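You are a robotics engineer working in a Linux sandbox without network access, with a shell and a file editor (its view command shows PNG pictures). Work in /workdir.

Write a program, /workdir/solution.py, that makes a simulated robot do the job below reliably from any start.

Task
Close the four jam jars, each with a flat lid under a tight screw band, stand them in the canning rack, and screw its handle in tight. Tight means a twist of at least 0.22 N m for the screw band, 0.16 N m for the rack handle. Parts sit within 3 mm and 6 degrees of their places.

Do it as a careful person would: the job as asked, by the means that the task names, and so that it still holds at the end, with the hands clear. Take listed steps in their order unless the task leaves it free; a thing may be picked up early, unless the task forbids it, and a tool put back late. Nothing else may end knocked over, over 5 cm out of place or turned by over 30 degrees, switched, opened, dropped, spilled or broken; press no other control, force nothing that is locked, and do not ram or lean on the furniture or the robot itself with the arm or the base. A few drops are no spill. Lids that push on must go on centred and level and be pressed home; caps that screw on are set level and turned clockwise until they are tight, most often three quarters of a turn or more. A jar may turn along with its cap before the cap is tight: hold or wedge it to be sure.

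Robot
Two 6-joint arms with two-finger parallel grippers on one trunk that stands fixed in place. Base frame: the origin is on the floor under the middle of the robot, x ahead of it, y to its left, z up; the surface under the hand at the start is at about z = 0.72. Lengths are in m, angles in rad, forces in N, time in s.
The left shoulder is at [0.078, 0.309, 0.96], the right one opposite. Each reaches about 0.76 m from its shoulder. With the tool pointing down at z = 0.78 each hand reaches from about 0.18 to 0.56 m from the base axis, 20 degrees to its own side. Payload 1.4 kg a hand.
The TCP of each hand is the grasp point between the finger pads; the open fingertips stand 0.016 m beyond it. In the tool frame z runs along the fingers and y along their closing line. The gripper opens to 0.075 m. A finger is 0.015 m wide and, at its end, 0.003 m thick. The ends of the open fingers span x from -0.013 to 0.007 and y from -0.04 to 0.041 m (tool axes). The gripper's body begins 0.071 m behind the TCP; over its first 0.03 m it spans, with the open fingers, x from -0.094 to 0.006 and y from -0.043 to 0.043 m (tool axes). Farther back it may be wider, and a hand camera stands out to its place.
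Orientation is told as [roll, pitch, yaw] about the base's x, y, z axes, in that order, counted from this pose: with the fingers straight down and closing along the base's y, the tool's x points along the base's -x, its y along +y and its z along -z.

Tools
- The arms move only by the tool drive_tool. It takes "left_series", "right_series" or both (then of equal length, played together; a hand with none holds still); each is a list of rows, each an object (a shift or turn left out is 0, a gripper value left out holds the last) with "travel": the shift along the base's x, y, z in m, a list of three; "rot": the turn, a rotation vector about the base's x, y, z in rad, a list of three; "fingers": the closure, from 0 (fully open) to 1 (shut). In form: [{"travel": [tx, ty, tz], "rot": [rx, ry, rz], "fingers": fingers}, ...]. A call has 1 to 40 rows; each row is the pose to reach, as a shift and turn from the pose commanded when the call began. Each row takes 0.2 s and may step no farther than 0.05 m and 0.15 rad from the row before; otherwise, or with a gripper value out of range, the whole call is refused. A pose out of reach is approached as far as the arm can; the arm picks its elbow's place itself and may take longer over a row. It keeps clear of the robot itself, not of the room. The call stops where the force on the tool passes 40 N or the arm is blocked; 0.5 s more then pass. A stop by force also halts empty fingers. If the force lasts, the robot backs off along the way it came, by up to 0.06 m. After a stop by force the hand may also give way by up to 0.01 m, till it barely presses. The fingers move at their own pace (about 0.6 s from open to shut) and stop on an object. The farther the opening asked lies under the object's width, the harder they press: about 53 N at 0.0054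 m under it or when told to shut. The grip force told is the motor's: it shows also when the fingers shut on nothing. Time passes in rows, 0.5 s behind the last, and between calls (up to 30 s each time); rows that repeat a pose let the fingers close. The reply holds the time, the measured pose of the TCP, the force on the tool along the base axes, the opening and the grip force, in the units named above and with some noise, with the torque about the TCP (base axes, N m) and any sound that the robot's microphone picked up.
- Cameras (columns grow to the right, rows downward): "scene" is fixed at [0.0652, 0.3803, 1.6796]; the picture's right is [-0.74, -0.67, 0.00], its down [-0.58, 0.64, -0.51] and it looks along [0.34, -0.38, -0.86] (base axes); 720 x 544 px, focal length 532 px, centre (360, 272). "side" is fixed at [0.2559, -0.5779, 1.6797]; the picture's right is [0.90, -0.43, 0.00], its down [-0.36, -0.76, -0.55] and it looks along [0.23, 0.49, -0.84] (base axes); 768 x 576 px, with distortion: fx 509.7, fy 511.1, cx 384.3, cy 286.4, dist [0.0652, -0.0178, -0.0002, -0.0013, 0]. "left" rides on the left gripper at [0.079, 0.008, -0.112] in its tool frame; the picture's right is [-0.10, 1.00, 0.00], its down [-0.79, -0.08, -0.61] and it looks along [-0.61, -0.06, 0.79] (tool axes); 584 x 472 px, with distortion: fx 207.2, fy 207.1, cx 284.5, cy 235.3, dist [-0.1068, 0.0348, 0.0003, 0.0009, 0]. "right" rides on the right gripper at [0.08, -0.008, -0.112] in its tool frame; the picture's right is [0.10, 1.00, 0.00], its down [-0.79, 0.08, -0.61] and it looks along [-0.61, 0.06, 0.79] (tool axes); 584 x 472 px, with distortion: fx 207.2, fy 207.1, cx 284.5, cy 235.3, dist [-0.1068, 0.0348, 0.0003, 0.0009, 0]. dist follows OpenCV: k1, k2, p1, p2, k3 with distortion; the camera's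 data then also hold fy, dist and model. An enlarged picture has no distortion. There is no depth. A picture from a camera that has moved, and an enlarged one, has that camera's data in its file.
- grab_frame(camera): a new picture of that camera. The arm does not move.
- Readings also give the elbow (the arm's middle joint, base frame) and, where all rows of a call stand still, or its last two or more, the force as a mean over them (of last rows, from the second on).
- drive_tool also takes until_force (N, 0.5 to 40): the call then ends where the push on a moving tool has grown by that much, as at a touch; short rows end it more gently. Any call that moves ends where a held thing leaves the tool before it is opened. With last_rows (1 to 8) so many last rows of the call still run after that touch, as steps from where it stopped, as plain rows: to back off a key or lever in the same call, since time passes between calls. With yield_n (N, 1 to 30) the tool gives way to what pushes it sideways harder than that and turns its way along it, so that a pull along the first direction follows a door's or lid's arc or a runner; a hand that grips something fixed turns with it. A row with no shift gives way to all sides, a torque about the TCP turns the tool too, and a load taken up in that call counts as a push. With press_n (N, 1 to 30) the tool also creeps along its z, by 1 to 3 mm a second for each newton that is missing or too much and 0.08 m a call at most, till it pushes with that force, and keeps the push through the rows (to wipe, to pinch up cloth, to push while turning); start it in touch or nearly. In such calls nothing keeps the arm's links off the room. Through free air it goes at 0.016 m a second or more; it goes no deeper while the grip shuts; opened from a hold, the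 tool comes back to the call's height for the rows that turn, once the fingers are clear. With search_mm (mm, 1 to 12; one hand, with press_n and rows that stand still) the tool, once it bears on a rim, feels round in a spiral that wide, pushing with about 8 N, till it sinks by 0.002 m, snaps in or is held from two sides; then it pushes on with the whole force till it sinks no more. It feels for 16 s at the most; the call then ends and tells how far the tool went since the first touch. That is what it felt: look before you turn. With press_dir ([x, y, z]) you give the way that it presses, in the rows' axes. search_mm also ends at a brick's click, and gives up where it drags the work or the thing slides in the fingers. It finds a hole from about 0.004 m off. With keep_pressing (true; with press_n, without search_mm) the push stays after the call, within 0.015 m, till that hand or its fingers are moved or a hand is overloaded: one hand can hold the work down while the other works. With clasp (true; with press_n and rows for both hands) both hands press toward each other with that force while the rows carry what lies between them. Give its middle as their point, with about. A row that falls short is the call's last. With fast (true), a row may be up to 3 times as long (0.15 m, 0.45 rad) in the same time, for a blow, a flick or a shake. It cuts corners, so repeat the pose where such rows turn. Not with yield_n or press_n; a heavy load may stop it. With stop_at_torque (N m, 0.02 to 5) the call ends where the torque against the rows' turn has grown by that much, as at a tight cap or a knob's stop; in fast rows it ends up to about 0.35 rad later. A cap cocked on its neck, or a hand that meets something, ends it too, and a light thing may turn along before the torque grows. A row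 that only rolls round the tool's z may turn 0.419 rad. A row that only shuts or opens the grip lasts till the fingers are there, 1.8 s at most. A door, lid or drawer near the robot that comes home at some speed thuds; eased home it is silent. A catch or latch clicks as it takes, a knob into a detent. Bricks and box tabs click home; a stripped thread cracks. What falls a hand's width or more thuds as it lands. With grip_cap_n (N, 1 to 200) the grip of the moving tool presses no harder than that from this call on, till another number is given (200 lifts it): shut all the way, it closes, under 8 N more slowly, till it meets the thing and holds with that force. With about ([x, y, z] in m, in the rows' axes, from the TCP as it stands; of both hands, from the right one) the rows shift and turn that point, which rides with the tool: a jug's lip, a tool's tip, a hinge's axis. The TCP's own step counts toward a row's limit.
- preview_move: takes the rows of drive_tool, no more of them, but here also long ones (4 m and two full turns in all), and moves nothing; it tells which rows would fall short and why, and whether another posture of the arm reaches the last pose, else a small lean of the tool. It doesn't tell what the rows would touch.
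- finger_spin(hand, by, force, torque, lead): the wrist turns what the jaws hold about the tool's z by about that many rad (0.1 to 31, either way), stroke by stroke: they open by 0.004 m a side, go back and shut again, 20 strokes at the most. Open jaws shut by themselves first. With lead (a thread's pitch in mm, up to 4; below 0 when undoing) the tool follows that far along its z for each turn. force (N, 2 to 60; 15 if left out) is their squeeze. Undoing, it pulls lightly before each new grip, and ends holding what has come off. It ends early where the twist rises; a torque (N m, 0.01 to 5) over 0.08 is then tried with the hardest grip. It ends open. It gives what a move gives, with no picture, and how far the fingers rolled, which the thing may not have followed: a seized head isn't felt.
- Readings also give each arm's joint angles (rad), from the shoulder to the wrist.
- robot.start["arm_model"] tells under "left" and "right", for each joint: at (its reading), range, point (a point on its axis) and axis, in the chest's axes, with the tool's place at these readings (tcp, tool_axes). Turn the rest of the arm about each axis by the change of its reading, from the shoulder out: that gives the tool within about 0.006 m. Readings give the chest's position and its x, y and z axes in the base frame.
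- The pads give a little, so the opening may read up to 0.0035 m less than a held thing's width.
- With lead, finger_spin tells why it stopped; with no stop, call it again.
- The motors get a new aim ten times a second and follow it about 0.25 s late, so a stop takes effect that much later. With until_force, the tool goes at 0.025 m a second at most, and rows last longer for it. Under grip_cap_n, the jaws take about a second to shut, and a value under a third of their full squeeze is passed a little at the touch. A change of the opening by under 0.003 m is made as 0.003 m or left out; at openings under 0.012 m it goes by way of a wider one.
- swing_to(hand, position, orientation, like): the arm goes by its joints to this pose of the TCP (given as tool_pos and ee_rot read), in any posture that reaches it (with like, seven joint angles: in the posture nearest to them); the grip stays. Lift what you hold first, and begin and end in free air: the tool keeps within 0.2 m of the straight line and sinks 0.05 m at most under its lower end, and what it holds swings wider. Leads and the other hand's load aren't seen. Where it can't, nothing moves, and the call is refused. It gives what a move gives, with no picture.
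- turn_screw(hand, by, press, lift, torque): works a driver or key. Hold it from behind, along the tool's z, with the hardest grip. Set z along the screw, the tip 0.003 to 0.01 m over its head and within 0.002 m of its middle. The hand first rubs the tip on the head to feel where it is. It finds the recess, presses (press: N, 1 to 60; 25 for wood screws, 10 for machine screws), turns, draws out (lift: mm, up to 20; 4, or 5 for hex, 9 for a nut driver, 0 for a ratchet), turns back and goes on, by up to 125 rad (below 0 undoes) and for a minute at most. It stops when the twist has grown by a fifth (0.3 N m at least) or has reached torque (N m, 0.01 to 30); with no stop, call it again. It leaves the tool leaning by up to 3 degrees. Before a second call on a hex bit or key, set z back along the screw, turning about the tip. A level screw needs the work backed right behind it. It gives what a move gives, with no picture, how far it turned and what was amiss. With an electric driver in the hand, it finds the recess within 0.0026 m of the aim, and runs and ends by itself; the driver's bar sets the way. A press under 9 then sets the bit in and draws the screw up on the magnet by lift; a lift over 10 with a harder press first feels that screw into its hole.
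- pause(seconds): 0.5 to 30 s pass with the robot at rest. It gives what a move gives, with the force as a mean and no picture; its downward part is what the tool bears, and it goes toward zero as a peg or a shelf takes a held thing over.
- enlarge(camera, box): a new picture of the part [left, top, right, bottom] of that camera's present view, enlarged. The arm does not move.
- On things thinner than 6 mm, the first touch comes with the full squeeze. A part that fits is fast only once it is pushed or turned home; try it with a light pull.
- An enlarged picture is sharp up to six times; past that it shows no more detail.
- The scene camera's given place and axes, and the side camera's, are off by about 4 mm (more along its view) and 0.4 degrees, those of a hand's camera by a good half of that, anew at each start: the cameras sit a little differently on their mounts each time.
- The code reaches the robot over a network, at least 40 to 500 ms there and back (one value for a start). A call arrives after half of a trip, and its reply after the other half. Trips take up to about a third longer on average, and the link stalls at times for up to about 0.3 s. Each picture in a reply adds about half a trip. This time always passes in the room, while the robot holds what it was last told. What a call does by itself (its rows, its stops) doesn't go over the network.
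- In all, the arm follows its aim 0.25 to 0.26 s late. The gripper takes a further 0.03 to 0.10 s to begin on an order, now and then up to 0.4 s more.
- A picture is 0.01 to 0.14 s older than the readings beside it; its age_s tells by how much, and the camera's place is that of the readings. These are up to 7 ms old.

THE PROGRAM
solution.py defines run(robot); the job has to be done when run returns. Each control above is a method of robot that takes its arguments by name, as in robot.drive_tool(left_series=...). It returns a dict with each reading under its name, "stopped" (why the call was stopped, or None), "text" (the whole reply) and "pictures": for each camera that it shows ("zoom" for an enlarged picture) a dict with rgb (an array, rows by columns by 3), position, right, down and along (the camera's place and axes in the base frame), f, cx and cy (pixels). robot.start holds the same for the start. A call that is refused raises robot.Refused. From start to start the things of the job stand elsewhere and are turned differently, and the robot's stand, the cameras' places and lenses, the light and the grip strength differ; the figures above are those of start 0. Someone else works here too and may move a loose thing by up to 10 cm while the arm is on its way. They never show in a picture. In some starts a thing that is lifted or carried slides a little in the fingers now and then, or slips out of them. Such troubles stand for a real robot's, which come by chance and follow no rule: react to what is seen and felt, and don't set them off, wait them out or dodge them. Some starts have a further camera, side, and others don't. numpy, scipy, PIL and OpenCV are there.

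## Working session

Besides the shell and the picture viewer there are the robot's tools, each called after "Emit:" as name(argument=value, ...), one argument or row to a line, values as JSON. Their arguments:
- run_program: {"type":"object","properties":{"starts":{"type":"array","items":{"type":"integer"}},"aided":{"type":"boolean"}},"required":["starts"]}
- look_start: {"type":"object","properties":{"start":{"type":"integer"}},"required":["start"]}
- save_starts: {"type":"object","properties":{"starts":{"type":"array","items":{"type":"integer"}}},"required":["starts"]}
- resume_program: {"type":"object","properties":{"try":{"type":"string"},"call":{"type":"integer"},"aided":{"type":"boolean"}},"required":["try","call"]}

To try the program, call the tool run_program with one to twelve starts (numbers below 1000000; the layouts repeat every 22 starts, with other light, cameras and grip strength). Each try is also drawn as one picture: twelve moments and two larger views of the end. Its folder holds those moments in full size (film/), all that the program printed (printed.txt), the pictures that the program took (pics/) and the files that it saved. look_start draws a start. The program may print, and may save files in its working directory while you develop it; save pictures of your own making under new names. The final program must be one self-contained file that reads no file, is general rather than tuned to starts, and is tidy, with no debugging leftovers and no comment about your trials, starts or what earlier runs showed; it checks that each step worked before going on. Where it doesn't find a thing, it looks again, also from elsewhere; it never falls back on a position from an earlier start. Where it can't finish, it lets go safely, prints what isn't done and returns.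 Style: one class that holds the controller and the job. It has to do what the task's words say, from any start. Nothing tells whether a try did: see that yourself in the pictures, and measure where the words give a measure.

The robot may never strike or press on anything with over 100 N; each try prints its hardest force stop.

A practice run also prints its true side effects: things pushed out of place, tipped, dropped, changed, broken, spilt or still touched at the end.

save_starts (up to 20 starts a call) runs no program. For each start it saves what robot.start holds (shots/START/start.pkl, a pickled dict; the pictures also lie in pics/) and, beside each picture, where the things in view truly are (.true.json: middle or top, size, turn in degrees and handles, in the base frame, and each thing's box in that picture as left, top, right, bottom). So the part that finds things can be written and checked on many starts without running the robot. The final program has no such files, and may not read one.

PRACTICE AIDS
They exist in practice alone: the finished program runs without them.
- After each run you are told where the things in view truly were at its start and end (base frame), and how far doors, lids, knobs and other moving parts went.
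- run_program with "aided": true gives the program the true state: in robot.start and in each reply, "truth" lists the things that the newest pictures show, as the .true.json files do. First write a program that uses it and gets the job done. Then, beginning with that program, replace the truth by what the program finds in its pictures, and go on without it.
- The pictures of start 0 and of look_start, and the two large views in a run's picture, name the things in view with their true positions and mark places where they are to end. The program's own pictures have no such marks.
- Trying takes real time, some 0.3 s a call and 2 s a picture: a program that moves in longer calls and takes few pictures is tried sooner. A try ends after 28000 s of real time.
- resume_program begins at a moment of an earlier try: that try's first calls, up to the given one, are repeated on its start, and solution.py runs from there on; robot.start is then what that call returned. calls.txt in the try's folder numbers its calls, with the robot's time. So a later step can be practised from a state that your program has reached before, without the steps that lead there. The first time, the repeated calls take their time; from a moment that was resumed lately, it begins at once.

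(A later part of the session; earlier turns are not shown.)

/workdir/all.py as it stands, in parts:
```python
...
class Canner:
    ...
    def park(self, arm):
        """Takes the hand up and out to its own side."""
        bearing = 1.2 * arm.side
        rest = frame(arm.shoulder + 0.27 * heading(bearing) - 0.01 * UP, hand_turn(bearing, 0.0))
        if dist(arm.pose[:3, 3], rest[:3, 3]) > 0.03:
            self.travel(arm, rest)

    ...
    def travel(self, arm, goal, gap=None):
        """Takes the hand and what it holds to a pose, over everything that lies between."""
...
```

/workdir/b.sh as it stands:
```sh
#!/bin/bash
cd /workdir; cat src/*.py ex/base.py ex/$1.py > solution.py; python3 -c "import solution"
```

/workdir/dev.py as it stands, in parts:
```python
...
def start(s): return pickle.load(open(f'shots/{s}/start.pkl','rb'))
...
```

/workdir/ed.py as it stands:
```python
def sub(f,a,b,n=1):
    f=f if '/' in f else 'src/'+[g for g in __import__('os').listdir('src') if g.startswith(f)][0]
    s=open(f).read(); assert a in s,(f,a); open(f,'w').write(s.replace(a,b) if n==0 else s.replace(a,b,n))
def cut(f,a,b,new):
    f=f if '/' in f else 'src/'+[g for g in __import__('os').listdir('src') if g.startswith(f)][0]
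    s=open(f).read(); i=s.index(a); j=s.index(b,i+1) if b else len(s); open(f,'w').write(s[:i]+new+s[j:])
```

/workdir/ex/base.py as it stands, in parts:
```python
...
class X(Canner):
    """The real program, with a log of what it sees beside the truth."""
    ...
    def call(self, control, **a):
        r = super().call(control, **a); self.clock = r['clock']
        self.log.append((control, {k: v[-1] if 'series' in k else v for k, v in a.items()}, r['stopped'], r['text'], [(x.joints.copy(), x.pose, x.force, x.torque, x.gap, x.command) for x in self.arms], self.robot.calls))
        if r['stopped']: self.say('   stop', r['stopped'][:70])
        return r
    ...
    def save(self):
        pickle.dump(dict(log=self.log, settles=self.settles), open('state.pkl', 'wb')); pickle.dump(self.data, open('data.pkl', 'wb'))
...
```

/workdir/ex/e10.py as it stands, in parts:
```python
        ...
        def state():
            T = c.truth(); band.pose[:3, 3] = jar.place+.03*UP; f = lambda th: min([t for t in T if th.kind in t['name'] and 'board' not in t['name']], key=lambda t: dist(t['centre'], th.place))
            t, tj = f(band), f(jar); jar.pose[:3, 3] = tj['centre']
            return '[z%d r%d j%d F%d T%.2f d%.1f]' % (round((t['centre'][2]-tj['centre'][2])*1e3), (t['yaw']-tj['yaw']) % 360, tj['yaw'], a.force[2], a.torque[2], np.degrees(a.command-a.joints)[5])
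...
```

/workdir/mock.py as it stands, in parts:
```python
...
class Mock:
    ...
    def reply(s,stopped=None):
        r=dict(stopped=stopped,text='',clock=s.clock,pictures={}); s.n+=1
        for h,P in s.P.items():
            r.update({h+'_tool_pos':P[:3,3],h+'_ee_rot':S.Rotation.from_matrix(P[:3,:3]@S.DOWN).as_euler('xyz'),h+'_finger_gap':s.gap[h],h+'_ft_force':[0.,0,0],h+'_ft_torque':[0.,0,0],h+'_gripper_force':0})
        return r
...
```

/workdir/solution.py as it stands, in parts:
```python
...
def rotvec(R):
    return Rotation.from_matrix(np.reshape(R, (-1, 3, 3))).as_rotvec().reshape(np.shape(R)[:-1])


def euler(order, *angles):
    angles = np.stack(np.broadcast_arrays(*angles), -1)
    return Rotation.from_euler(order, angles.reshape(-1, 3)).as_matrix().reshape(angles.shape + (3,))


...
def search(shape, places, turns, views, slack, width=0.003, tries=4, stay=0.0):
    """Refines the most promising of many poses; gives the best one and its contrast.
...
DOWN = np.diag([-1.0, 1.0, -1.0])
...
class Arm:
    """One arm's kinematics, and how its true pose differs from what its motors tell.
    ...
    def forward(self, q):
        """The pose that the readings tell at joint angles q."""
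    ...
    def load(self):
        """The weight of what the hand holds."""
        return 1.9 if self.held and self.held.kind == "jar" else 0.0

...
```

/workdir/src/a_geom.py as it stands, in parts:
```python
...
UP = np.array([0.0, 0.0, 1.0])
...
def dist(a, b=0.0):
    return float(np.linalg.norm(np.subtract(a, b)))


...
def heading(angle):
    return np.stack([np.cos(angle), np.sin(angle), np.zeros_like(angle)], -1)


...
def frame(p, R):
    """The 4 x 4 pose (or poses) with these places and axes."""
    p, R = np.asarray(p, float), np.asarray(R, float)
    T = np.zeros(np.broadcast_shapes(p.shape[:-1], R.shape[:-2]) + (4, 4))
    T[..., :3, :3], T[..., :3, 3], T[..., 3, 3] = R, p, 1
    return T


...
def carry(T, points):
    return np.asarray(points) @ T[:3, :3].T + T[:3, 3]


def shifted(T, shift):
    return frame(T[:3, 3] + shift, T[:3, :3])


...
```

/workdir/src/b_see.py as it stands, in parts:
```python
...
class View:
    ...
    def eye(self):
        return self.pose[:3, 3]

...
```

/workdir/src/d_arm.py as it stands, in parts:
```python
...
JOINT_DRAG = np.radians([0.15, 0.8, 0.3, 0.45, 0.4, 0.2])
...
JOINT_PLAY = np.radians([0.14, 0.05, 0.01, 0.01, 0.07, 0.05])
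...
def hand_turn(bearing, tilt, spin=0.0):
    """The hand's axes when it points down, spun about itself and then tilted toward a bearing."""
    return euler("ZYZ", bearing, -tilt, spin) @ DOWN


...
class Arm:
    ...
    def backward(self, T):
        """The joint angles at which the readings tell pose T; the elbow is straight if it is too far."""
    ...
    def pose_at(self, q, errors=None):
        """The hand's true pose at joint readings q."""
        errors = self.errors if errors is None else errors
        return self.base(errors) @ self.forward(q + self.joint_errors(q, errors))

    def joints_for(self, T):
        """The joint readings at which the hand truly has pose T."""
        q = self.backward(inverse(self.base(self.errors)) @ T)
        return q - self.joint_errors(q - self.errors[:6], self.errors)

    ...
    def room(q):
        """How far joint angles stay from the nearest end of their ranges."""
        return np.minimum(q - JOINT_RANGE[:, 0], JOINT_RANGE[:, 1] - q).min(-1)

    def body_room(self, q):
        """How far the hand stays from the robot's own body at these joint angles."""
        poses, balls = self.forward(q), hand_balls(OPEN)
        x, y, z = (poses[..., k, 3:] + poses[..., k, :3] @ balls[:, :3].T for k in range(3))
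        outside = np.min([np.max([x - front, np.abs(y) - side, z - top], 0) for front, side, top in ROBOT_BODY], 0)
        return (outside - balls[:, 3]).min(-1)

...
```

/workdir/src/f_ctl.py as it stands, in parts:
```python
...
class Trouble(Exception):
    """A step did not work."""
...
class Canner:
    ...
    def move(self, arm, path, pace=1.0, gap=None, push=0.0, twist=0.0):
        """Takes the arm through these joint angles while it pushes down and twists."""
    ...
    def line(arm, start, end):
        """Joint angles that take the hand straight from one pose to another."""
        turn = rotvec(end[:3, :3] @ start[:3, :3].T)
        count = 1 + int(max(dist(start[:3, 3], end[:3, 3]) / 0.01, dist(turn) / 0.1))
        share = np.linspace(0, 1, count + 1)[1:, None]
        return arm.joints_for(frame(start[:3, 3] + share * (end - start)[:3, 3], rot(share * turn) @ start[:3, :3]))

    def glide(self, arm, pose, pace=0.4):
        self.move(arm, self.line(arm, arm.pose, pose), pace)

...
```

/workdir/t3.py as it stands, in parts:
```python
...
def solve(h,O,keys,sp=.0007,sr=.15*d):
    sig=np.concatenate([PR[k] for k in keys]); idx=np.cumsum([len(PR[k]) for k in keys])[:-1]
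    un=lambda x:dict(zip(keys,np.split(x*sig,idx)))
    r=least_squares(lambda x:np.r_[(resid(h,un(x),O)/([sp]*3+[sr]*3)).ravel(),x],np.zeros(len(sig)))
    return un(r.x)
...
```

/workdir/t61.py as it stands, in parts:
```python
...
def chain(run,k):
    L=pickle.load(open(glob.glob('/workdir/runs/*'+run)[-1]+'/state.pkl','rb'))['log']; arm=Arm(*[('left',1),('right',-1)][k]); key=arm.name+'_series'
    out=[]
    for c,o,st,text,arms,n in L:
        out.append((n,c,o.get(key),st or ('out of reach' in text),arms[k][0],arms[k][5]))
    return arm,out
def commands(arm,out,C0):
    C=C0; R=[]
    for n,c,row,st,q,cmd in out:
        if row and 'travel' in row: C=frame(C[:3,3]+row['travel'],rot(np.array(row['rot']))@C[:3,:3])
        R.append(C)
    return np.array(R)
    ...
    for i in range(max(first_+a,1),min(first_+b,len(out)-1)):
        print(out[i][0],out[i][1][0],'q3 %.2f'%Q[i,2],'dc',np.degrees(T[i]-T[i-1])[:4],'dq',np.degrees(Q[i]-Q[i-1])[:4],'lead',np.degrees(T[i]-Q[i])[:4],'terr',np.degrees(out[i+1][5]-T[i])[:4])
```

```bash
cd /workdir && export OMP_NUM_THREADS=1 && cat > t62.py <<'E'
import pickle,numpy as np,sys,glob,re,ast
from solution import *
np.set_printoptions(precision=3,suppress=True,linewidth=170,floatmode='fixed',sign=' ')
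for run in sys.argv[1:]:
  L=pickle.load(open(glob.glob('/workdir/runs/*'+run)[-1]+'/state.pkl','rb'))['log']
  for k,name in enumerate(('left','right')):
    arm=Arm(name,1-2*k); g=lambda t,key:np.array(ast.literal_eval(re.search(name+'_'+key+r': (\[.*?\])',t).group(1)))
    J=np.array([g(e[3],'joint angles')[[0,1,3,4,5,6]] for e in L]); Q=np.array([e[4][k][0] for e in L]); P=np.array([g(e[3],'tool_pos') for e in L]); E=np.array([g(e[3],'ee_rot') for e in L])
    F=arm.forward(J); d=np.degrees(Q-J); dp=(P-F[:,:3,3])*1e3; dr=np.degrees(rotvec(euler('xyz',*E.T)@DOWN@F[:,:3,:3].transpose(0,2,1)))
    far=J[:,2]<.9
    print(run,name,'q-J mean',d.mean(0),'sd near',d[~far].std(0),'far',d[far].std(0)); print('    pos',dp.mean(0),dp.std(0),'rot',dr.mean(0),dr.std(0))
    still=np.array([not any(name in key for key in e[1]) for e in L])[1:]&np.array([not any(name in key for key in e[1]) for e in L])[:-1]
    print('    still sd/sqrt2: J',np.degrees(np.diff(J,axis=0))[still].std(0)/1.414,'P',np.diff(P,axis=0)[still].std(0)*1e3/1.414)
E
python3 t62.py 030_start130 029_start116 029_start125; python3 -c "
import pickle; s=pickle.load(open('shots/0/start.pkl','rb')); print([k for k in s], s['left_joint angles'], s['left_ee_rot'], s['left_tool_pos'])"
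```

```text
030_start130 left q-J mean [-0.000  0.016  0.003 -0.013  0.004 -0.004] sd near [ 0.043  0.042  0.054  0.059  0.037  0.053] far [ 0.038  0.127  0.266  0.160  0.047  0.054]
    pos [ 0.001  0.041 -0.089] [ 0.232  0.251  0.261] rot [-0.005  0.010 -0.003] [ 0.050  0.054  0.056]
    still sd/sqrt2: J [ 0.015  0.014  0.009  0.009  0.000  0.009] P [ 0.025  0.029  0.030]
030_start130 right q-J mean [ 0.001 -0.007  0.026 -0.029  0.036  0.012] sd near [ 0.029  0.035  0.043  0.037  0.036  0.040] far [ 0.037  0.091  0.183  0.124  0.045  0.049]
    pos [ 0.020 -0.091 -0.103] [ 0.163  0.251  0.213] rot [-0.031 -0.018 -0.011] [ 0.041  0.049  0.047]
    still sd/sqrt2: J [ 0.006  0.000  0.000  0.000  0.000  0.000] P [ 0.012  0.027  0.012]
029_start116 left q-J mean [-0.006  0.011  0.009 -0.022 -0.006  0.004] sd near [ 0.045  0.052  0.067  0.065  0.053  0.057] far [ 0.038  0.086  0.183  0.134  0.055  0.052]
    pos [-0.014  0.016 -0.100] [ 0.253  0.238  0.249] rot [-0.001 -0.001  0.010] [ 0.060  0.059  0.056]
    still sd/sqrt2: J [ 15.908   8.726  11.447   7.333   5.811  23.250] P [ 58.198  75.248  16.901]
029_start116 right q-J mean [ 0.003  0.003  0.020 -0.029 -0.000 -0.004] sd near [ 0.042  0.057  0.072  0.080  0.055  0.060] far [ 0.042  0.105  0.193  0.127  0.049  0.048]
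    pos [ 0.017 -0.003 -0.110] [ 0.247  0.248  0.244] rot [-0.008 -0.003  0.007] [ 0.057  0.060  0.058]
    still sd/sqrt2: J [ 13.542   9.757  12.879   8.429   5.803  21.577] P [ 62.106  61.040  18.257]
029_start125 left q-J mean [ 0.006  0.006  0.018 -0.019  0.006 -0.003] sd near [ 0.043  0.053  0.060  0.061  0.046  0.054] far [ 0.040  0.063  0.146  0.100  0.049  0.045]
    pos [-0.016 -0.034 -0.106] [ 0.251  0.237  0.234] rot [-0.004  0.011 -0.008] [ 0.060  0.055  0.056]
    still sd/sqrt2: J [ 17.258   7.563   9.740   7.144   5.568  22.087] P [ 48.107  75.503  20.264]
029_start125 right q-J mean [ 0.000  0.006  0.017 -0.036  0.004  0.007] sd near [ 0.048  0.054  0.066  0.068  0.054  0.056] far [ 0.039  0.103  0.216  0.159  0.047  0.053]
    pos [ 0.032 -0.016 -0.112] [ 0.256  0.249  0.266] rot [-0.008 -0.003 -0.007] [ 0.056  0.063  0.056]
    still sd/sqrt2: J [ 15.846   9.437  11.989   8.594   6.415  21.330] P [ 70.587  68.564  19.321]
['stopped', 'text', 'clock', 'left_tool_pos', 'left_ee_rot', 'left_ft_force', 'left_ft_torque', 'left_finger_gap', 'left_gripper_force', 'left_joint angles', 'left_elbow', 'right_tool_pos', 'right_ee_rot', 'right_ft_force', 'right_ft_torque', 'right_finger_gap', 'right_gripper_force', 'right_joint angles', 'right_elbow', 'chest position', 'chest axes', 'pictures', 'arm_model'] [-0.494, 0.093, 0.0, 1.669, 1.389, 1.587, -0.49] [0.01, 0.014, 0.004] [0.2739, 0.4416, 0.996]
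```

```bash
cd /workdir && export OMP_NUM_THREADS=1 && python3 - <<'E'
from ed import sub
sub('/workdir/t61.py',"out.append((n,c,o.get(key),st or ('out of reach' in text),arms[k][0],arms[k][5]))","J=np.array(ast.literal_eval(re.search(arm.name+r'_joint angles: (\\[.*?\\])',text).group(1)))[[0,1,3,4,5,6]]\n        out.append((n,c,o.get(key),st or ('out of reach' in text),J,arms[k][5],arms[k][0]))")
sub('/workdir/t61.py',"for n,c,row,st,q,cmd in out","for n,c,row,st,q,cmd,_ in out")
sub('/workdir/t61.py',"import pickle,","import re,ast,pickle,")
sub('/workdir/t61.py',"'terr',np.degrees(out[i+1][5]-T[i])[:4])","'terr',np.degrees(out[i+1][5]-T[i])[1:4],'noise %.2f'%np.degrees(out[i][6]-Q[i])[2])")
E
python3 t61.py 030_start130 0 9 64 | cut -c1-150; python3 t61.py 030_start116 0 9 30 | cut -c1-150
```

```text
stops at []
offset [-0.02  0.04 -0.86] [-0.02  0.02  0.05]
10 d q3 1.17 dc [-0.48 -2.00 -5.91  7.86] dq [-0.11 -2.01 -6.07  7.73] lead [-0.17 -0.87 -0.04 -0.02] terr [ 0.08 -0.10  0.09] noise -0.04
11 d q3 0.67 dc [ -3.27  17.02 -27.73  12.37] dq [ -3.27  15.81 -28.53  12.78] lead [-0.18  0.33  0.77 -0.43] terr [ 0.21 -0.31  0.15] noise 0.30
12 d q3 0.86 dc [ 0.04 -0.50 10.26 -9.32] dq [ 0.00 -0.97 10.89 -9.63] lead [-0.14  0.80  0.15 -0.13] terr [ 0.18 -0.17  0.11] noise 0.07
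13 p q3 0.86 dc [ 0.00  0.00  0.00  0.00] dq [ 0.00  0.00  0.00  0.00] lead [-0.14  0.80  0.15 -0.13] terr [ 0.18 -0.17  0.11] noise 0.04
14 d q3 0.84 dc [-0.18  0.38 -0.68 -0.00] dq [-0.11  0.97 -1.38  0.40] lead [-0.20  0.21  0.84 -0.53] terr [ 0.48 -0.84  0.12] noise -0.06
15 d q3 0.85 dc [ 0.62 -1.82  0.68  0.02] dq [ 0.17 -0.29  0.69 -0.29] lead [ 0.25 -1.32  0.84 -0.22] terr [ 0.47 -0.74  0.09] noise -0.14
16 d q3 0.85 dc [ 0.02 -0.22  0.09  0.00] dq [ 0.11 -0.23  0.23  0.00] lead [ 0.15 -1.31  0.71 -0.22] terr [ 0.41 -0.53  0.09] noise 0.09
17 d q3 0.85 dc [-0.00 -0.00 -0.66 -0.00] dq [ 0.00  0.00 -0.11  0.11] lead [ 0.15 -1.31  0.17 -0.33] terr [ 0.41 -0.53  0.09] noise 0.13
18 d q3 0.85 dc [-0.00 -0.00 -0.18 -0.00] dq [ 0.11 -0.34 -0.23 -0.11] lead [ 0.04 -0.97  0.21 -0.22] terr [ 0.41 -0.59  0.09] noise 0.06
19 d q3 0.87 dc [-0.59  1.72  0.97 -0.02] dq [-0.29  0.00  1.55 -0.17] lead [-0.26  0.75 -0.36 -0.06] terr [ 0.42  0.35  0.11] noise 0.27
20 p q3 0.87 dc [ 0.00  0.00  0.00  0.00] dq [-0.11  0.00  0.00  0.00] lead [-0.15  0.75 -0.36 -0.06] terr [ 0.42  0.35  0.11] noise 0.07
21 d q3 0.69 dc [ 0.24 -0.20 -9.73  9.10] dq [  0.17   0.34 -10.43   9.05] lead [-0.08  0.21  0.33 -0.02] terr [ 0.14  0.73 -0.13] noise 0.22
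22 d q3 0.57 dc [ -8.12   3.33  -7.05 -14.16] dq [ -7.79   3.55  -6.70 -13.98] lead [-0.41 -0.01 -0.01 -0.20] terr [ 0.15  0.84 -0.16] noise -0.31
23 d q3 0.79 dc [ -0.03  -3.21  12.78 -10.44] dq [-0.17 -1.95 12.20 -9.97] lead [-0.27 -1.27  0.56 -0.67] terr [ 0.43  0.26  0.15] noise 0.15
24 d q3 0.79 dc [-0.19  1.87 -1.33 -0.03] dq [-0.23  0.11  0.00 -0.63] lead [-0.24  0.49 -0.77 -0.07] terr [ 0.47  0.34  0.19] noise 0.02
25 d q3 0.79 dc [ 0.59 -1.98  1.08  0.04] dq [ 0.34 -0.40  0.11  0.11] lead [ 0.01 -1.09  0.20 -0.15] terr [ 0.39  0.44  0.15] noise -0.18
26 d q3 0.80 dc [-0.58  1.82  0.06 -0.05] dq [-0.34  0.11  0.52 -0.29] lead [-0.23  0.61 -0.25  0.09] terr [ 0.47  0.45  0.19] noise -0.26
27 p q3 0.80 dc [ 0.00  0.00  0.00  0.00] dq [ 0.00  0.00  0.00  0.00] lead [-0.23  0.61 -0.25  0.09] terr [ 0.47  0.45  0.19] noise -0.28
28 d q3 0.59 dc [  0.31   1.36 -12.78  10.39] dq [  0.23   1.20 -12.15  10.08] lead [-0.15  0.77 -0.89  0.40] terr [-0.02  1.32 -0.27] noise 0.14
29 d q3 2.08 dc [-11.11 -56.51  87.23 -31.11] dq [-11.12 -55.00  85.71 -30.42] lead [-0.15 -0.74  0.63 -0.29] terr [ 0.39  0.78 -0.48] noise 0.01
30 d q3 2.19 dc [ 0.34  5.82  5.75 -9.55] dq [ 0.23  4.47  5.90 -9.97] lead [-0.03  0.61  0.48  0.13] terr [ 0.56  0.54 -0.50] noise 0.03
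31 p q3 2.19 dc [ 0.00  0.00  0.00  0.00] dq [ 0.06  0.00  0.00  0.00] lead [-0.09  0.61  0.48  0.13] terr [ 0.56  0.54 -0.50] noise -0.08
32 d q3 2.19 dc [-0.78  0.55 -0.26 -0.00] dq [-0.57  0.52  0.00  0.00] lead [-0.30  0.65  0.22  0.12] terr [ 0.49  0.47 -0.50] noise 0.03
33 d q3 2.19 dc [-0.00 -0.00  0.19  0.00] dq [ 0.00  0.00  0.00  0.00] lead [-0.30  0.64  0.41  0.13] terr [ 0.49  0.47 -0.50] noise 0.06
34 d q3 2.19 dc [ 0.58  0.00 -0.04  0.00] dq [ 0.17  0.00  0.00  0.00] lead [ 0.11  0.65  0.38  0.13] terr [ 0.49  0.47 -0.50] noise 0.11
35 d q3 2.19 dc [-0.00  0.00 -0.00 -0.00] dq [ 0.11  0.00  0.11  0.00] lead [-0.00  0.65  0.26  0.13] terr [ 0.49  0.47 -0.50] noise 0.04
36 d q3 2.19 dc [-0.00 -0.00  0.02  0.00] dq [-0.11  0.00  0.00  0.00] lead [ 0.11  0.65  0.28  0.13] terr [ 0.49  0.47 -0.50] noise -0.05
37 d q3 2.19 dc [ 0.00  0.00 -0.07 -0.00] dq [ 0.00  0.00  0.00  0.00] lead [ 0.11  0.65  0.20  0.13] terr [ 0.49  0.47 -0.50] noise -0.02
38 d q3 2.19 dc [ 0.00  0.00 -0.00 -0.00] dq [ 0.00  0.11  0.00  0.00] lead [ 0.11  0.53  0.20  0.13] terr [ 0.49  0.47 -0.50] noise -0.07
39 p q3 2.19 dc [ 0.00  0.00  0.00  0.00] dq [ 0.00  0.00  0.00  0.00] lead [ 0.11  0.53  0.20  0.13] terr [ 0.49  0.47 -0.50] noise -0.06
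40 d q3 2.09 dc [-0.38 -5.94 -6.36  9.89] dq [ 0.00 -4.81 -5.50  9.91] lead [-0.27 -0.59 -0.66  0.11] terr [ 0.22  0.61 -0.44] noise 0.01
41 d q3 0.41 dc [  17.80   65.96 -105.38   57.46] dq [ 17.42  60.50 -96.09  52.48] lead [ 0.11  4.86 -9.96  5.08] terr [-0.08  0.70 -0.06] noise 0.24
42 d q3 0.66 dc [  0.02  -8.44  23.82 -16.14] dq [  0.00  -3.50  14.09 -11.23] lead [ 0.13 -0.08 -0.23  0.17] terr [ 0.02  0.32  0.10] noise 0.45
43 d q3 0.68 dc [ 0.04  1.26  0.91 -0.01] dq [ 0.11  0.11  1.20 -0.17] lead [ 0.06  1.07 -0.53  0.33] terr [-0.06  0.45  0.11] noise -0.21
44 d q3 0.65 dc [-0.58  0.44 -1.23  0.00] dq [-0.29  0.97 -2.01  0.57] lead [-0.23  0.53  0.25 -0.24] terr [ 0.16 -0.09  0.11] noise 0.06
45 d q3 0.67 dc [-0.05 -0.00  0.53 -0.00] dq [ 0.00 -0.29  1.49 -0.69] lead [-0.29  0.81 -0.71  0.45] terr [ 0.16  0.61  0.11] noise 0.11
46 d q3 0.66 dc [-0.02 -2.17 -0.33  0.04] dq [-0.11 -0.29 -0.92  0.63] lead [-0.19 -1.07 -0.12 -0.14] terr [ 0.14  0.36  0.07] noise 0.16
47 d q3 0.66 dc [ 0.63  1.98  0.03 -0.03] dq [ 0.29  0.17  0.00 -0.11] lead [ 0.15  0.74 -0.09 -0.05] terr [ 0.18  0.29  0.09] noise 0.29
48 d q3 0.66 dc [-0.00 -0.01  0.54 -0.00] dq [ 0.00  0.29  0.29  0.00] lead [ 0.15  0.45  0.16 -0.05] terr [ 0.19  0.28  0.10] noise 0.03
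49 d q3 0.64 dc [ 0.00  0.02 -1.05  0.01] dq [ 0.00  0.23 -1.09  0.29] lead [ 0.15  0.23  0.20 -0.33] terr [ 0.17 -0.08  0.09] noise 0.15
50 d q3 0.64 dc [-0.58 -1.47  0.76  0.01] dq [-0.29  0.00 -0.17  0.40] lead [-0.14 -1.24  1.14 -0.73] terr [ 0.16 -0.06  0.08] noise -0.05
51 p q3 0.64 dc [ 0.00  0.00  0.00  0.00] dq [ 0.00  0.00  0.00  0.00] lead [-0.14 -1.24  1.14 -0.73] terr [ 0.16 -0.06  0.08] noise -0.18
52 d q3 0.64 dc [ 0.03 -4.88 -1.31  5.30] dq [ 0.00 -5.21  0.11  4.41] lead [-0.11 -0.91 -0.28  0.17] terr [ 0.09  0.07 -0.00] noise 0.05
53 d q3 0.46 dc [-12.64   7.30 -10.38 -12.10] dq [-12.49   6.42 -10.31 -12.32] lead [-0.26 -0.03 -0.35  0.38] terr [-0.07  0.51 -0.34] noise -0.45
54 d q3 0.73 dc [ -0.01  -4.48  15.53 -11.80] dq [  0.00  -3.78  15.70 -11.29] lead [-0.27 -0.72 -0.52 -0.13] terr [ 0.10  0.19 -0.13] noise -0.17
55 p q3 0.73 dc [ 0.00  0.00  0.00  0.00] dq [ 0.00  0.00  0.00  0.00] lead [-0.27 -0.72 -0.52 -0.13] terr [ 0.10  0.19 -0.13] noise -0.12
56 d q3 0.70 dc [-0.25  1.83 -1.32 -0.01] dq [-0.11  0.46 -1.72  0.17] lead [-0.41  0.65 -0.13 -0.32] terr [ 0.18 -0.12 -0.12] noise -0.16
57 d q3 0.71 dc [-0.11 -0.00  0.63 -0.00] dq [-0.29  0.00  0.11 -0.06] lead [-0.23  0.64  0.39 -0.26] terr [ 0.18 -0.04 -0.12] noise 0.14
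58 d q3 0.72 dc [ 0.80  0.01  0.17  0.01] dq [ 0.17 -0.06  0.80 -0.34] lead [ 0.40  0.71 -0.25  0.09] terr [ 0.18  0.29 -0.13] noise 0.05
59 d q3 0.69 dc [ 0.16  0.02 -0.78  0.01] dq [ 0.29  0.46 -1.49  0.63] lead [ 0.27  0.27  0.46 -0.53] terr [ 0.16 -0.19 -0.14] noise 0.21
60 d q3 0.72 dc [-0.71 -1.62  0.74  0.00] dq [-0.29 -0.46  1.26 -0.63] lead [-0.15 -0.89 -0.06  0.10] terr [ 0.11  0.16 -0.14] noise 0.04
61 d q3 0.73 dc [-0.07 -0.26  0.20  0.00] dq [ 0.00 -0.34  0.63 -0.06] lead [-0.23 -0.81 -0.49  0.16] terr [ 0.08  0.43 -0.14] noise -0.02
62 d q3 0.71 dc [-0.00  0.02 -0.80  0.01] dq [-0.11  0.00 -0.80  0.06] lead [-0.11 -0.80 -0.49  0.11] terr [ 0.06  0.35 -0.15] noise 0.05
63 d q3 0.72 dc [ 0.00 -0.01  0.75 -0.01] dq [ 0.00 -0.17  0.52 -0.17] lead [-0.11 -0.64 -0.25  0.28] terr [ 0.07  0.39 -0.14] noise -0.10
64 p q3 0.72 dc [ 0.00  0.00  0.00  0.00] dq [ 0.00  0.00  0.00  0.00] lead [-0.11 -0.64 -0.25  0.28] terr [ 0.07  0.39 -0.14] noise -0.10
stops at [160, 236, 256, 271, 337]
offset [-0.50  0.72 -0.26] [ 0.08  0.10  0.04]
10 d q3 1.27 dc [-0.08  0.00 -0.12 -0.00] dq [-0.06  0.11 -0.23 -0.11] lead [-0.24  0.66 -0.12  0.02] terr [ 0.33 -0.19  0.09] noise 0.06
11 p q3 1.27 dc [ 0.00  0.00  0.00  0.00] dq [ 0.00  0.11  0.00  0.00] lead [-0.24  0.55 -0.12  0.02] terr [ 0.33 -0.19  0.09] noise -0.04
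12 d q3 1.18 dc [ 0.14 -3.68 -5.92  7.73] dq [ 0.00 -2.12 -5.56  7.33] lead [-0.10 -1.00 -0.48  0.41] terr [ 0.29 -0.05 -0.08] noise -0.02
13 d q3 0.67 dc [ -3.32  16.86 -27.85  12.61] dq [ -3.15  15.53 -28.82  13.29] lead [-0.26  0.32  0.49 -0.27] terr [ 0.35 -0.28  0.03] noise -0.03
14 d q3 0.87 dc [-0.02 -0.33 10.49 -9.40] dq [ 0.00 -0.69 11.29 -9.80] lead [-0.28  0.68 -0.31  0.12] terr [ 0.37 -0.16  0.02] noise -0.03
15 p q3 0.87 dc [ 0.00  0.00  0.00  0.00] dq [ 0.00  0.00  0.00  0.00] lead [-0.28  0.68 -0.31  0.12] terr [ 0.37 -0.16  0.02] noise -0.16
16 d q3 0.85 dc [-0.23  0.00 -0.61  0.00] dq [-0.17  0.06 -0.80 -0.11] lead [-0.34  0.63 -0.12  0.24] terr [ 0.36 -0.25  0.01] noise -0.13
17 d q3 0.88 dc [-0.05 -0.00  0.71 -0.00] dq [ 0.00  0.00  1.32 -0.11] lead [-0.38  0.63 -0.73  0.35] terr [ 0.37  0.53  0.01] noise -0.07
18 p q3 0.88 dc [ 0.00  0.00  0.00  0.00] dq [-0.11  0.00  0.00  0.00] lead [-0.27  0.63 -0.73  0.35] terr [ 0.37  0.53  0.01] noise -0.04
19 d q3 0.68 dc [ 0.30  0.00 -9.54  8.88] dq [  0.29   0.40 -11.23   9.34] lead [-0.26  0.23  0.97 -0.10] terr [ 0.06  0.81 -0.19] noise 0.02
20 d q3 0.56 dc [ -8.08   3.40  -7.50 -13.82] dq [ -8.08   3.84  -6.88 -13.81] lead [-0.26 -0.21  0.35 -0.11] terr [ 0.06  1.08 -0.35] noise -0.24
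21 d q3 0.79 dc [  0.40  -3.37  12.97 -10.50] dq [  0.23  -2.41  13.12 -10.49] lead [-0.09 -1.17  0.20 -0.13] terr [ 0.37  0.40 -0.01] noise -0.03
22 d q3 0.78 dc [-0.52  1.77 -1.09 -0.03] dq [-0.34  0.06 -0.80  0.00] lead [-0.27  0.55 -0.09 -0.16] terr [ 0.41  0.16  0.03] noise 0.19
23 d q3 0.79 dc [-0.05 -0.02  1.16 -0.01] dq [-0.06  0.11  0.69 -0.34] lead [-0.27  0.41  0.38  0.17] terr [ 0.44  0.04  0.04] noise 0.05
24 d q3 0.79 dc [ 0.64 -1.90  0.27  0.04] dq [ 0.29 -0.11 -0.23  0.74] lead [ 0.08 -1.38  0.88 -0.53] terr [ 0.39  0.14 -0.00] noise 0.20
25 d q3 0.78 dc [ 0.02  2.05 -1.44 -0.03] dq [ 0.11  0.00 -0.06 -0.80] lead [-0.02  0.67 -0.50  0.23] terr [ 0.42  0.07  0.03] noise 0.17
26 d q3 0.79 dc [ 0.00 -2.15  1.56  0.04] dq [ 0.00 -0.06  0.46  0.40] lead [-0.01 -1.42  0.60 -0.13] terr [ 0.38 -0.10 -0.00] noise -0.03
27 d q3 0.79 dc [-0.62  0.01 -0.97  0.01] dq [-0.34 -0.40  0.11 -0.11] lead [-0.29 -1.00 -0.49 -0.01] terr [ 0.37 -0.08 -0.01] noise 0.06
28 d q3 0.81 dc [ 0.58  1.86 -0.12 -0.04] dq [ 0.34  0.06  0.69 -0.92] lead [-0.05  0.80 -1.29  0.87] terr [ 0.41 -0.16  0.03] noise 0.16
29 d q3 0.81 dc [-0.00 -2.27  2.09 -0.08] dq [-0.11 -0.06  0.23  1.03] lead [ 0.06 -1.41  0.57 -0.24] terr [ 0.39 -0.10 -0.01] noise -0.12
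30 p q3 0.81 dc [ 0.00  0.00  0.00  0.00] dq [ 0.00  0.00  0.00  0.00] lead [ 0.06 -1.41  0.57 -0.24] terr [ 0.39 -0.10 -0.01] noise 0.10
```

```bash
cd /workdir && export OMP_NUM_THREADS=1 && python3 - <<'E'
from ed import sub
sub('d_arm','''        turn = euler("xyz", *reply[self.name + "_ee_rot"])
        joints = self.backward(frame(reply[self.name + "_tool_pos"], turn @ DOWN))
''','''        """Takes on the readings; the tool's place, which is told more finely, sharpens the joint angles."""
        joints = np.delete(reply[self.name + "_joint angles"], 2)
        places = self.forward(joints + 1e-4 * np.eye(7, 6))[:, :3, 3]
        slopes = (places[:6] - places[6]) / 1e-4
        joints += slopes @ np.linalg.solve(slopes.T @ slopes + 0.02 * np.eye(3), reply[self.name + "_tool_pos"] - places[6])
''')
E
cat > ex/e31.py <<'E'

def send(x, arm, aims):
    P = arm.forward(np.vstack([arm.command, *aims]))
    r = x.call('drive_tool', **{arm.name+'_series': [{'travel': (p-P[0])[:3, 3].tolist(), 'rot': rotvec(p[:3, :3] @ P[0, :3, :3].T).tolist()} for p in P[1:]]})
    arm.command = aims[-1]
    if r['stopped'] or 'out of reach' in r['text']: arm.command = arm.joints; raise Trouble('stop')

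def slopes_of(arm, pt):
    places = arm.pose_at(arm.joints + 1e-4*np.eye(7, 6)) @ np.r_[pt, 1]
    return (places[:3, :3]-places[6, :3])/1e-4

def strategy(x, arm, P, pt, s):
    goal = carry(P, pt); out = [goal-carry(arm.pose, pt)]; within = np.array([.0005, .0005, .0015]); aimP = P
    D = np.radians([.6, -2.4, 1.5, -1.3, 1.0, 0])
    for it in range(5):
        miss = out[-1]; J = slopes_of(arm, pt); dq = np.r_[np.linalg.solve(J @ J.T+1e-4*np.eye(3), J @ miss), 0, 0, 0]
        if s in (0, 1):
            m, sl = miss/within, J/within
            for used in ([0], [2], [0, 2], [0, 1, 2]):
                step = np.zeros(6); step[used] = np.linalg.solve(sl[used] @ sl[used].T+2e3*np.eye(len(used)), sl[used] @ m)
                if dist(m-step[:3] @ sl) < .6: break
            x.move(arm, [arm.joints+step+np.sign(step)*(np.sign(step)*arm.play+JOINT_PLAY)], (1.0, 0.1)[s])
        elif s == 2:
            send(x, arm, [arm.command+dq]*2)
        elif s == 3:
            aimP = shifted(aimP, miss*(1 if it == 0 else .7)); up = shifted(aimP, .012*UP)
            x.move(arm, np.vstack([x.line(arm, arm.pose, up), x.line(arm, up, aimP)]), .25)
        elif s == 4:
            c = arm.joints_for(P)-np.sign(D)*JOINT_DRAG*.7 if it == 0 else arm.command+dq*(1 if it == 1 else .7)
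            send(x, arm, [c+D, c+D, c, c, c])
        elif s == 5:
            c = arm.joints_for(P) if it == 0 else arm.command+dq*(1 if it == 1 else .7)
            send(x, arm, [c+D*a for a in (.8, -.72, .64, -.56, .48, -.4, .32, -.24, .16, -.08, 0, 0)])
        elif s == 6:
            c = arm.joints_for(P) if it == 0 else arm.command+dq*(1 if it == 1 else .7)
            send(x, arm, [c+D*a for a in (.6, .6, -.5, -.5, .42, .42, -.34, -.34, .26, .26, -.18, -.18, .1, .1, 0, 0)])
        out.append(goal-carry(arm.pose, pt))
    return np.array(out)

def run(robot):
    x = X(robot); x.things = []; rnd = np.random.default_rng(int(robot.start['left_tool_pos'][0]*1e4)); R = []
    try:
        for arm in x.arms:
            for k in range(4):
                while True:
                    b = arm.side*rnd.uniform(-.6, .1); r = rnd.uniform(.3, .6); tilt = rnd.choice([0, 0, .3, .6])
                    P = frame(arm.shoulder*[1, 1, 0]+r*heading(b)+.84*UP, hand_turn(b, tilt, rnd.uniform(-1.5, 1.5)*(tilt < .4)))
                    q = arm.joints_for(P); q2 = arm.joints_for(shifted(P, .03*UP))
                    if arm.room(q2) > .08 and arm.body_room(q) > .02 and (q[2] < .95 if k % 3 else q[2] > 1.2): break
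                try:
                    x.travel(arm, shifted(P, .03*UP))
                    for s in range(7):
                        x.glide(arm, P, .25); R.append((s, q[2], strategy(x, arm, P, np.array([0, 0, .01]), s))); x.glide(arm, shifted(P, .03*UP))
                except Trouble as e: print(e)
            x.park(arm)
    finally:
        x.save(); pickle.dump(R, open('R.pkl', 'wb'))
E
grep -n "joint angles\|def read\|_tool_pos" mock.py | head; ./b.sh e31
```

```text
24:            r.update({h+'_tool_pos':P[:3,3],h+'_ee_rot':S.Rotation.from_matrix(P[:3,:3]@S.DOWN).as_euler('xyz'),h+'_finger_gap':s.gap[h],h+'_ft_force':[0.,0,0],h+'_ft_torque':[0.,0,0],h+'_gripper_force':0})
```

Emit:
run_program(
  starts=[116,130,125,122],
  aided=true,
)

```text
start 116: the program ran to its end; ended at 921 s after 402 calls; force stops 0; side effects: none; picture: runs/031_start116/film.png
truly, at the start (base frame, m): canning rack middle [0.452, -0.143, 0.737], turned 179.0 degrees; strawberry jam jar middle [0.662, -0.131, 0.753], turned 18.0 degrees; flat lid middle [0.564, 0.092, 0.747], turned -88.0 degrees; strawberry jam jar middle [0.651, 0.175, 0.769], turned -98.0 degrees; flat lid middle [0.561, 0.172, 0.747], turned -88.0 degrees; strawberry jam jar middle [0.656, -0.337, 0.769], turned -74.0 degrees; flat lid middle [0.566, -0.338, 0.747], turned -89.0 degrees; strawberry jam jar middle [0.622, -0.497, 0.769], turned 24.0 degrees; flat lid middle [0.567, -0.418, 0.747], turned -89.0 degrees; screw band middle [0.416, 0.085, 0.738], turned -99.0 degrees; screw band middle [0.626, 0.264, 0.743], turned 105.0 degrees; screw band middle [0.381, -0.388, 0.727], turned 0.0 degrees; screw band middle [0.465, -0.376, 0.743], turned -87.0 degrees; rack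 handle middle [0.575, -0.563, 0.74], turned 132.0 degrees; jam jar board middle [0.566, 0.167, 0.732], turned -88.0 degrees; jam jar board middle [0.572, -0.413, 0.733], turned -89.0 degrees
truly, at the end (base frame, m): canning rack middle [0.452, -0.143, 0.737], turned 179.0 degrees; strawberry jam jar middle [0.662, -0.131, 0.753], turned 18.0 degrees; flat lid middle [0.564, 0.092, 0.747], turned -88.0 degrees; strawberry jam jar middle [0.651, 0.175, 0.769], turned -98.0 degrees; flat lid middle [0.561, 0.172, 0.747], turned -88.0 degrees; strawberry jam jar middle [0.656, -0.337, 0.769], turned -74.0 degrees; flat lid middle [0.566, -0.338, 0.747], turned -89.0 degrees; strawberry jam jar middle [0.622, -0.497, 0.769], turned 24.0 degrees; flat lid middle [0.567, -0.418, 0.747], turned -89.0 degrees; screw band middle [0.416, 0.085, 0.738], turned -99.0 degrees; screw band middle [0.626, 0.264, 0.743], turned 105.0 degrees; screw band middle [0.381, -0.388, 0.727], turned 0.0 degrees; screw band middle [0.465, -0.376, 0.743], turned -87.0 degrees; rack handle middle [0.575, -0.563, 0.74], turned 132.0 degrees

start 130: the program ran to its end; ended at 939 s after 402 calls; force stops 0; side effects: none; picture: runs/031_start130/film.png
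truly, at the start (base frame, m): canning rack middle [0.485, -0.074, 0.737], turned -162.0 degrees; strawberry jam jar middle [0.7, -0.065, 0.753], turned -96.0 degrees; flat lid middle [0.558, 0.155, 0.747], turned -90.0 degrees; strawberry jam jar middle [0.544, 0.318, 0.769], turned -90.0 degrees; flat lid middle [0.558, 0.235, 0.747], turned -90.0 degrees; strawberry jam jar middle [0.575, -0.265, 0.769], turned 23.0 degrees; flat lid middle [0.481, -0.292, 0.747], turned -83.0 degrees; strawberry jam jar middle [0.581, -0.36, 0.769], turned -43.0 degrees; flat lid middle [0.491, -0.372, 0.747], turned -83.0 degrees; screw band middle [0.41, 0.115, 0.737], turned 31.0 degrees; screw band middle [0.426, 0.235, 0.743], turned -63.0 degrees; screw band middle [0.314, -0.362, 0.727], turned -127.0 degrees; screw band middle [0.42, -0.411, 0.743], turned 99.0 degrees; rack handle middle [0.553, -0.447, 0.749], turned 150.0 degrees; jam jar board middle [0.496, -0.366, 0.733], turned -83.0 degrees; jam jar board middle [0.563, 0.23, 0.732], turned -90.0 degrees
truly, at the end (base frame, m): canning rack middle [0.485, -0.074, 0.737], turned -162.0 degrees; strawberry jam jar middle [0.7, -0.065, 0.753], turned -96.0 degrees; flat lid middle [0.558, 0.155, 0.747], turned -90.0 degrees; strawberry jam jar middle [0.544, 0.318, 0.769], turned -90.0 degrees; flat lid middle [0.558, 0.235, 0.747], turned -90.0 degrees; strawberry jam jar middle [0.575, -0.265, 0.769], turned 23.0 degrees; flat lid middle [0.481, -0.292, 0.747], turned -83.0 degrees; strawberry jam jar middle [0.581, -0.36, 0.769], turned -43.0 degrees; flat lid middle [0.491, -0.372, 0.747], turned -83.0 degrees; screw band middle [0.41, 0.115, 0.737], turned 31.0 degrees; screw band middle [0.426, 0.235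, 0.743], turned -63.0 degrees; screw band middle [0.314, -0.362, 0.727], turned -127.0 degrees; screw band middle [0.42, -0.411, 0.743], turned 99.0 degrees; rack handle middle [0.553, -0.447, 0.749], turned 150.0 degrees; jam jar board middle [0.496, -0.366, 0.733], turned -83.0 degrees

start 125: the program ran to its end; ended at 1053 s after 402 calls; force stops 0; side effects: none; picture: runs/031_start125/film.png
truly, at the start (base frame, m): canning rack middle [0.541, -0.047, 0.737], turned 0.0 degrees; strawberry jam jar middle [0.707, -0.099, 0.753], turned 178.0 degrees; flat lid middle [0.545, 0.153, 0.747], turned -92.0 degrees; strawberry jam jar middle [0.669, 0.211, 0.769], turned -129.0 degrees; flat lid middle [0.548, 0.233, 0.747], turned -92.0 degrees; strawberry jam jar middle [0.656, -0.272, 0.769], turned -15.0 degrees; flat lid middle [0.553, -0.262, 0.747], turned -85.0 degrees; strawberry jam jar middle [0.66, -0.36, 0.769], turned -111.0 degrees; flat lid middle [0.561, -0.342, 0.747], turned -85.0 degrees; screw band middle [0.441, 0.104, 0.743], turned -81.0 degrees; screw band middle [0.47, 0.261, 0.743], turned -17.0 degrees; screw band middle [0.458, -0.462, 0.743], turned -127.0 degrees; screw band middle [0.469, -0.253, 0.743], turned -137.0 degrees; rack handle middle [0.545, -0.425, 0.749], turned -121.0 degrees; jam jar board middle [0.552, 0.227, 0.732], turned -92.0 degrees; jam jar board middle [0.565, -0.337, 0.733], turned -85.0 degrees
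truly, at the end (base frame, m): canning rack middle [0.541, -0.047, 0.737], turned 0.0 degrees; strawberry jam jar middle [0.707, -0.099, 0.753], turned 178.0 degrees; flat lid middle [0.545, 0.153, 0.747], turned -92.0 degrees; strawberry jam jar middle [0.669, 0.211, 0.769], turned -129.0 degrees; flat lid middle [0.548, 0.233, 0.747], turned -92.0 degrees; strawberry jam jar middle [0.656, -0.272, 0.769], turned -15.0 degrees; flat lid middle [0.553, -0.262, 0.747], turned -85.0 degrees; strawberry jam jar middle [0.66, -0.36, 0.769], turned -111.0 degrees; flat lid middle [0.561, -0.342, 0.747], turned -85.0 degrees; screw band middle [0.441, 0.104, 0.743], turned -81.0 degrees; screw band middle [0.47, 0.261, 0.743], turned -17.0 degrees; screw band middle [0.458, -0.462, 0.743], turned -127.0 degrees; screw band middle [0.469, -0.253, 0.743], turned -137.0 degrees; rack handle middle [0.545, -0.425, 0.749], turned -121.0 degrees

start 122: the program ran to its end; ended at 937 s after 403 calls; force stops 0; side effects: none; picture: runs/031_start122/film.png
truly, at the start (base frame, m): canning rack middle [0.595, -0.113, 0.737], turned -17.0 degrees; strawberry jam jar middle [0.659, 0.081, 0.769], turned 160.0 degrees; flat lid middle [0.558, 0.105, 0.747], turned -90.0 degrees; strawberry jam jar middle [0.699, 0.197, 0.769], turned 10.0 degrees; flat lid middle [0.558, 0.185, 0.747], turned -90.0 degrees; strawberry jam jar middle [0.72, -0.319, 0.759], turned -19.0 degrees; flat lid middle [0.531, -0.346, 0.747], turned -87.0 degrees; strawberry jam jar middle [0.671, -0.459, 0.769], turned -177.0 degrees; flat lid middle [0.536, -0.425, 0.747], turned -87.0 degrees; screw band middle [0.416, 0.065, 0.738], turned -110.0 degrees; screw band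 middle [0.58, 0.264, 0.743], turned 6.0 degrees; screw band middle [0.355, -0.367, 0.727], turned -132.0 degrees; screw band middle [0.361, -0.465, 0.727], turned -134.0 degrees; rack handle middle [0.472, -0.529, 0.749], turned 111.0 degrees; jam jar board middle [0.54, -0.42, 0.733], turned -87.0 degrees; jam jar board middle [0.563, 0.18, 0.732], turned -90.0 degrees
truly, at the end (base frame, m): canning rack middle [0.595, -0.113, 0.737], turned -17.0 degrees; strawberry jam jar middle [0.659, 0.081, 0.769], turned 160.0 degrees; flat lid middle [0.558, 0.105, 0.747], turned -90.0 degrees; strawberry jam jar middle [0.699, 0.197, 0.769], turned 10.0 degrees; flat lid middle [0.558, 0.185, 0.747], turned -90.0 degrees; strawberry jam jar middle [0.72, -0.319, 0.759], turned -19.0 degrees; flat lid middle [0.531, -0.346, 0.747], turned -87.0 degrees; strawberry jam jar middle [0.671, -0.459, 0.769], turned -177.0 degrees; flat lid middle [0.536, -0.425, 0.747], turned -87.0 degrees; screw band middle [0.416, 0.065, 0.738], turned -110.0 degrees; screw band middle [0.58, 0.264, 0.743], turned 6.0 degrees; screw band middle [0.355, -0.367, 0.727], turned -132.0 degrees; screw band middle [0.361, -0.465, 0.727], turned -134.0 degrees; rack handle middle [0.472, -0.529, 0.749], turned 111.0 degrees
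```

```bash
cd /workdir && cat > t63.py <<'E'
import pickle,glob,numpy as np,sys
np.set_printoptions(precision=1,suppress=True,linewidth=170,floatmode='fixed')
R=[r for f in glob.glob('runs/%s_*/R.pkl'%sys.argv[1]) for r in pickle.load(open(f,'rb'))]
for name,sel in (('far<.72',lambda e:e<.72),('mid',lambda e:.72<=e<1),('near',lambda e:e>1)):
    print(name)
    for s in sorted({r[0] for r in R}):
        M=np.array([r[2] for r in R if r[0]==s and sel(r[1])])*1e3
        if not len(M): continue
        h=np.linalg.norm(M[...,:2],axis=-1); z=np.abs(M[...,2])
        print(' ',s,len(M),'xy rms',np.sqrt((h**2).mean(0)),'max %.1f'%h[:,2:].max(),'z rms',np.sqrt((z**2).mean(0)),'max %.1f'%z[:,2:].max())
E
python3 t63.py 031
```

```text
far<.72
  0 2 xy rms [2.5 6.4 3.4 3.6 2.8 3.8] max 5.2 z rms [3.7 9.8 3.4 8.3 2.9 5.4] max 8.5
  1 2 xy rms [3.4 5.6 0.9 0.9 2.8 2.4] max 4.0 z rms [5.7 9.5 3.7 2.5 6.1 5.6] max 8.6
  2 2 xy rms [2.7 3.5 1.2 0.7 0.5 0.2] max 1.6 z rms [4.4 8.8 1.8 1.7 0.5 0.9] max 2.4
  3 2 xy rms [3.9 0.6 1.9 1.7 2.8 1.4] max 3.4 z rms [6.6 2.9 3.9 1.6 4.9 6.4] max 8.2
  4 2 xy rms [3.6 0.8 0.7 2.3 1.4 2.6] max 3.7 z rms [4.0 3.8 1.4 1.4 1.3 2.2] max 2.3
  5 2 xy rms [5.8 1.9 1.6 2.0 2.0 2.1] max 2.9 z rms [10.3  8.2  4.0  3.1  7.6  3.8] max 10.0
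  6 2 xy rms [2.7 2.4 2.2 1.6 2.4 1.8] max 3.4 z rms [7.7 6.7 3.0 6.3 4.1 5.3] max 7.5
mid
  0 14 xy rms [2.4 2.1 1.4 1.4 1.1 1.3] max 3.5 z rms [3.3 2.6 1.5 1.8 1.4 1.8] max 4.0
  1 14 xy rms [2.7 2.2 1.8 1.6 1.3 1.5] max 4.9 z rms [4.8 2.1 2.0 2.0 2.1 2.0] max 6.4
  2 14 xy rms [2.4 1.7 1.5 1.2 1.2 1.4] max 3.8 z rms [4.1 3.1 2.9 2.4 2.3 2.4] max 7.4
  3 14 xy rms [3.1 1.9 2.2 1.4 1.3 1.8] max 4.4 z rms [4.3 2.4 4.6 2.8 2.4 3.1] max 9.2
  4 14 xy rms [2.5 1.9 1.9 1.9 1.3 1.4] max 3.7 z rms [3.8 2.9 3.0 2.9 2.1 1.7] max 6.2
  5 14 xy rms [2.0 1.6 1.5 1.3 1.5 1.1] max 3.3 z rms [3.0 2.2 2.7 1.9 2.6 2.6] max 6.1
  6 14 xy rms [1.4 1.4 1.6 1.3 1.1 1.7] max 4.7 z rms [2.6 2.7 2.4 2.7 2.3 2.5] max 5.8
near
  0 16 xy rms [2.2 2.0 1.4 1.2 1.3 1.0] max 4.3 z rms [1.9 2.1 1.4 1.1 1.1 0.7] max 3.5
  1 16 xy rms [1.2 1.2 1.0 0.9 0.8 0.8] max 2.2 z rms [1.9 1.3 1.2 1.1 0.9 0.8] max 3.1
  2 16 xy rms [1.2 1.9 1.6 1.3 0.7 0.7] max 2.5 z rms [1.7 2.0 2.0 1.8 1.3 1.2] max 3.7
  3 16 xy rms [1.2 1.2 0.9 1.1 1.0 1.3] max 2.9 z rms [1.9 0.8 1.0 1.2 1.0 1.2] max 3.2
  4 16 xy rms [1.1 2.0 0.9 1.5 1.1 1.2] max 3.0 z rms [1.7 1.4 1.4 1.4 0.9 0.9] max 3.0
  5 16 xy rms [1.1 1.0 1.0 0.9 1.0 0.8] max 2.2 z rms [1.6 1.0 0.7 0.6 0.7 0.8] max 1.9
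  6 16 xy rms [1.3 1.0 1.0 0.6 0.8 1.1] max 2.9 z rms [1.7 1.1 0.6 0.5 0.8 1.2] max 3.7
```

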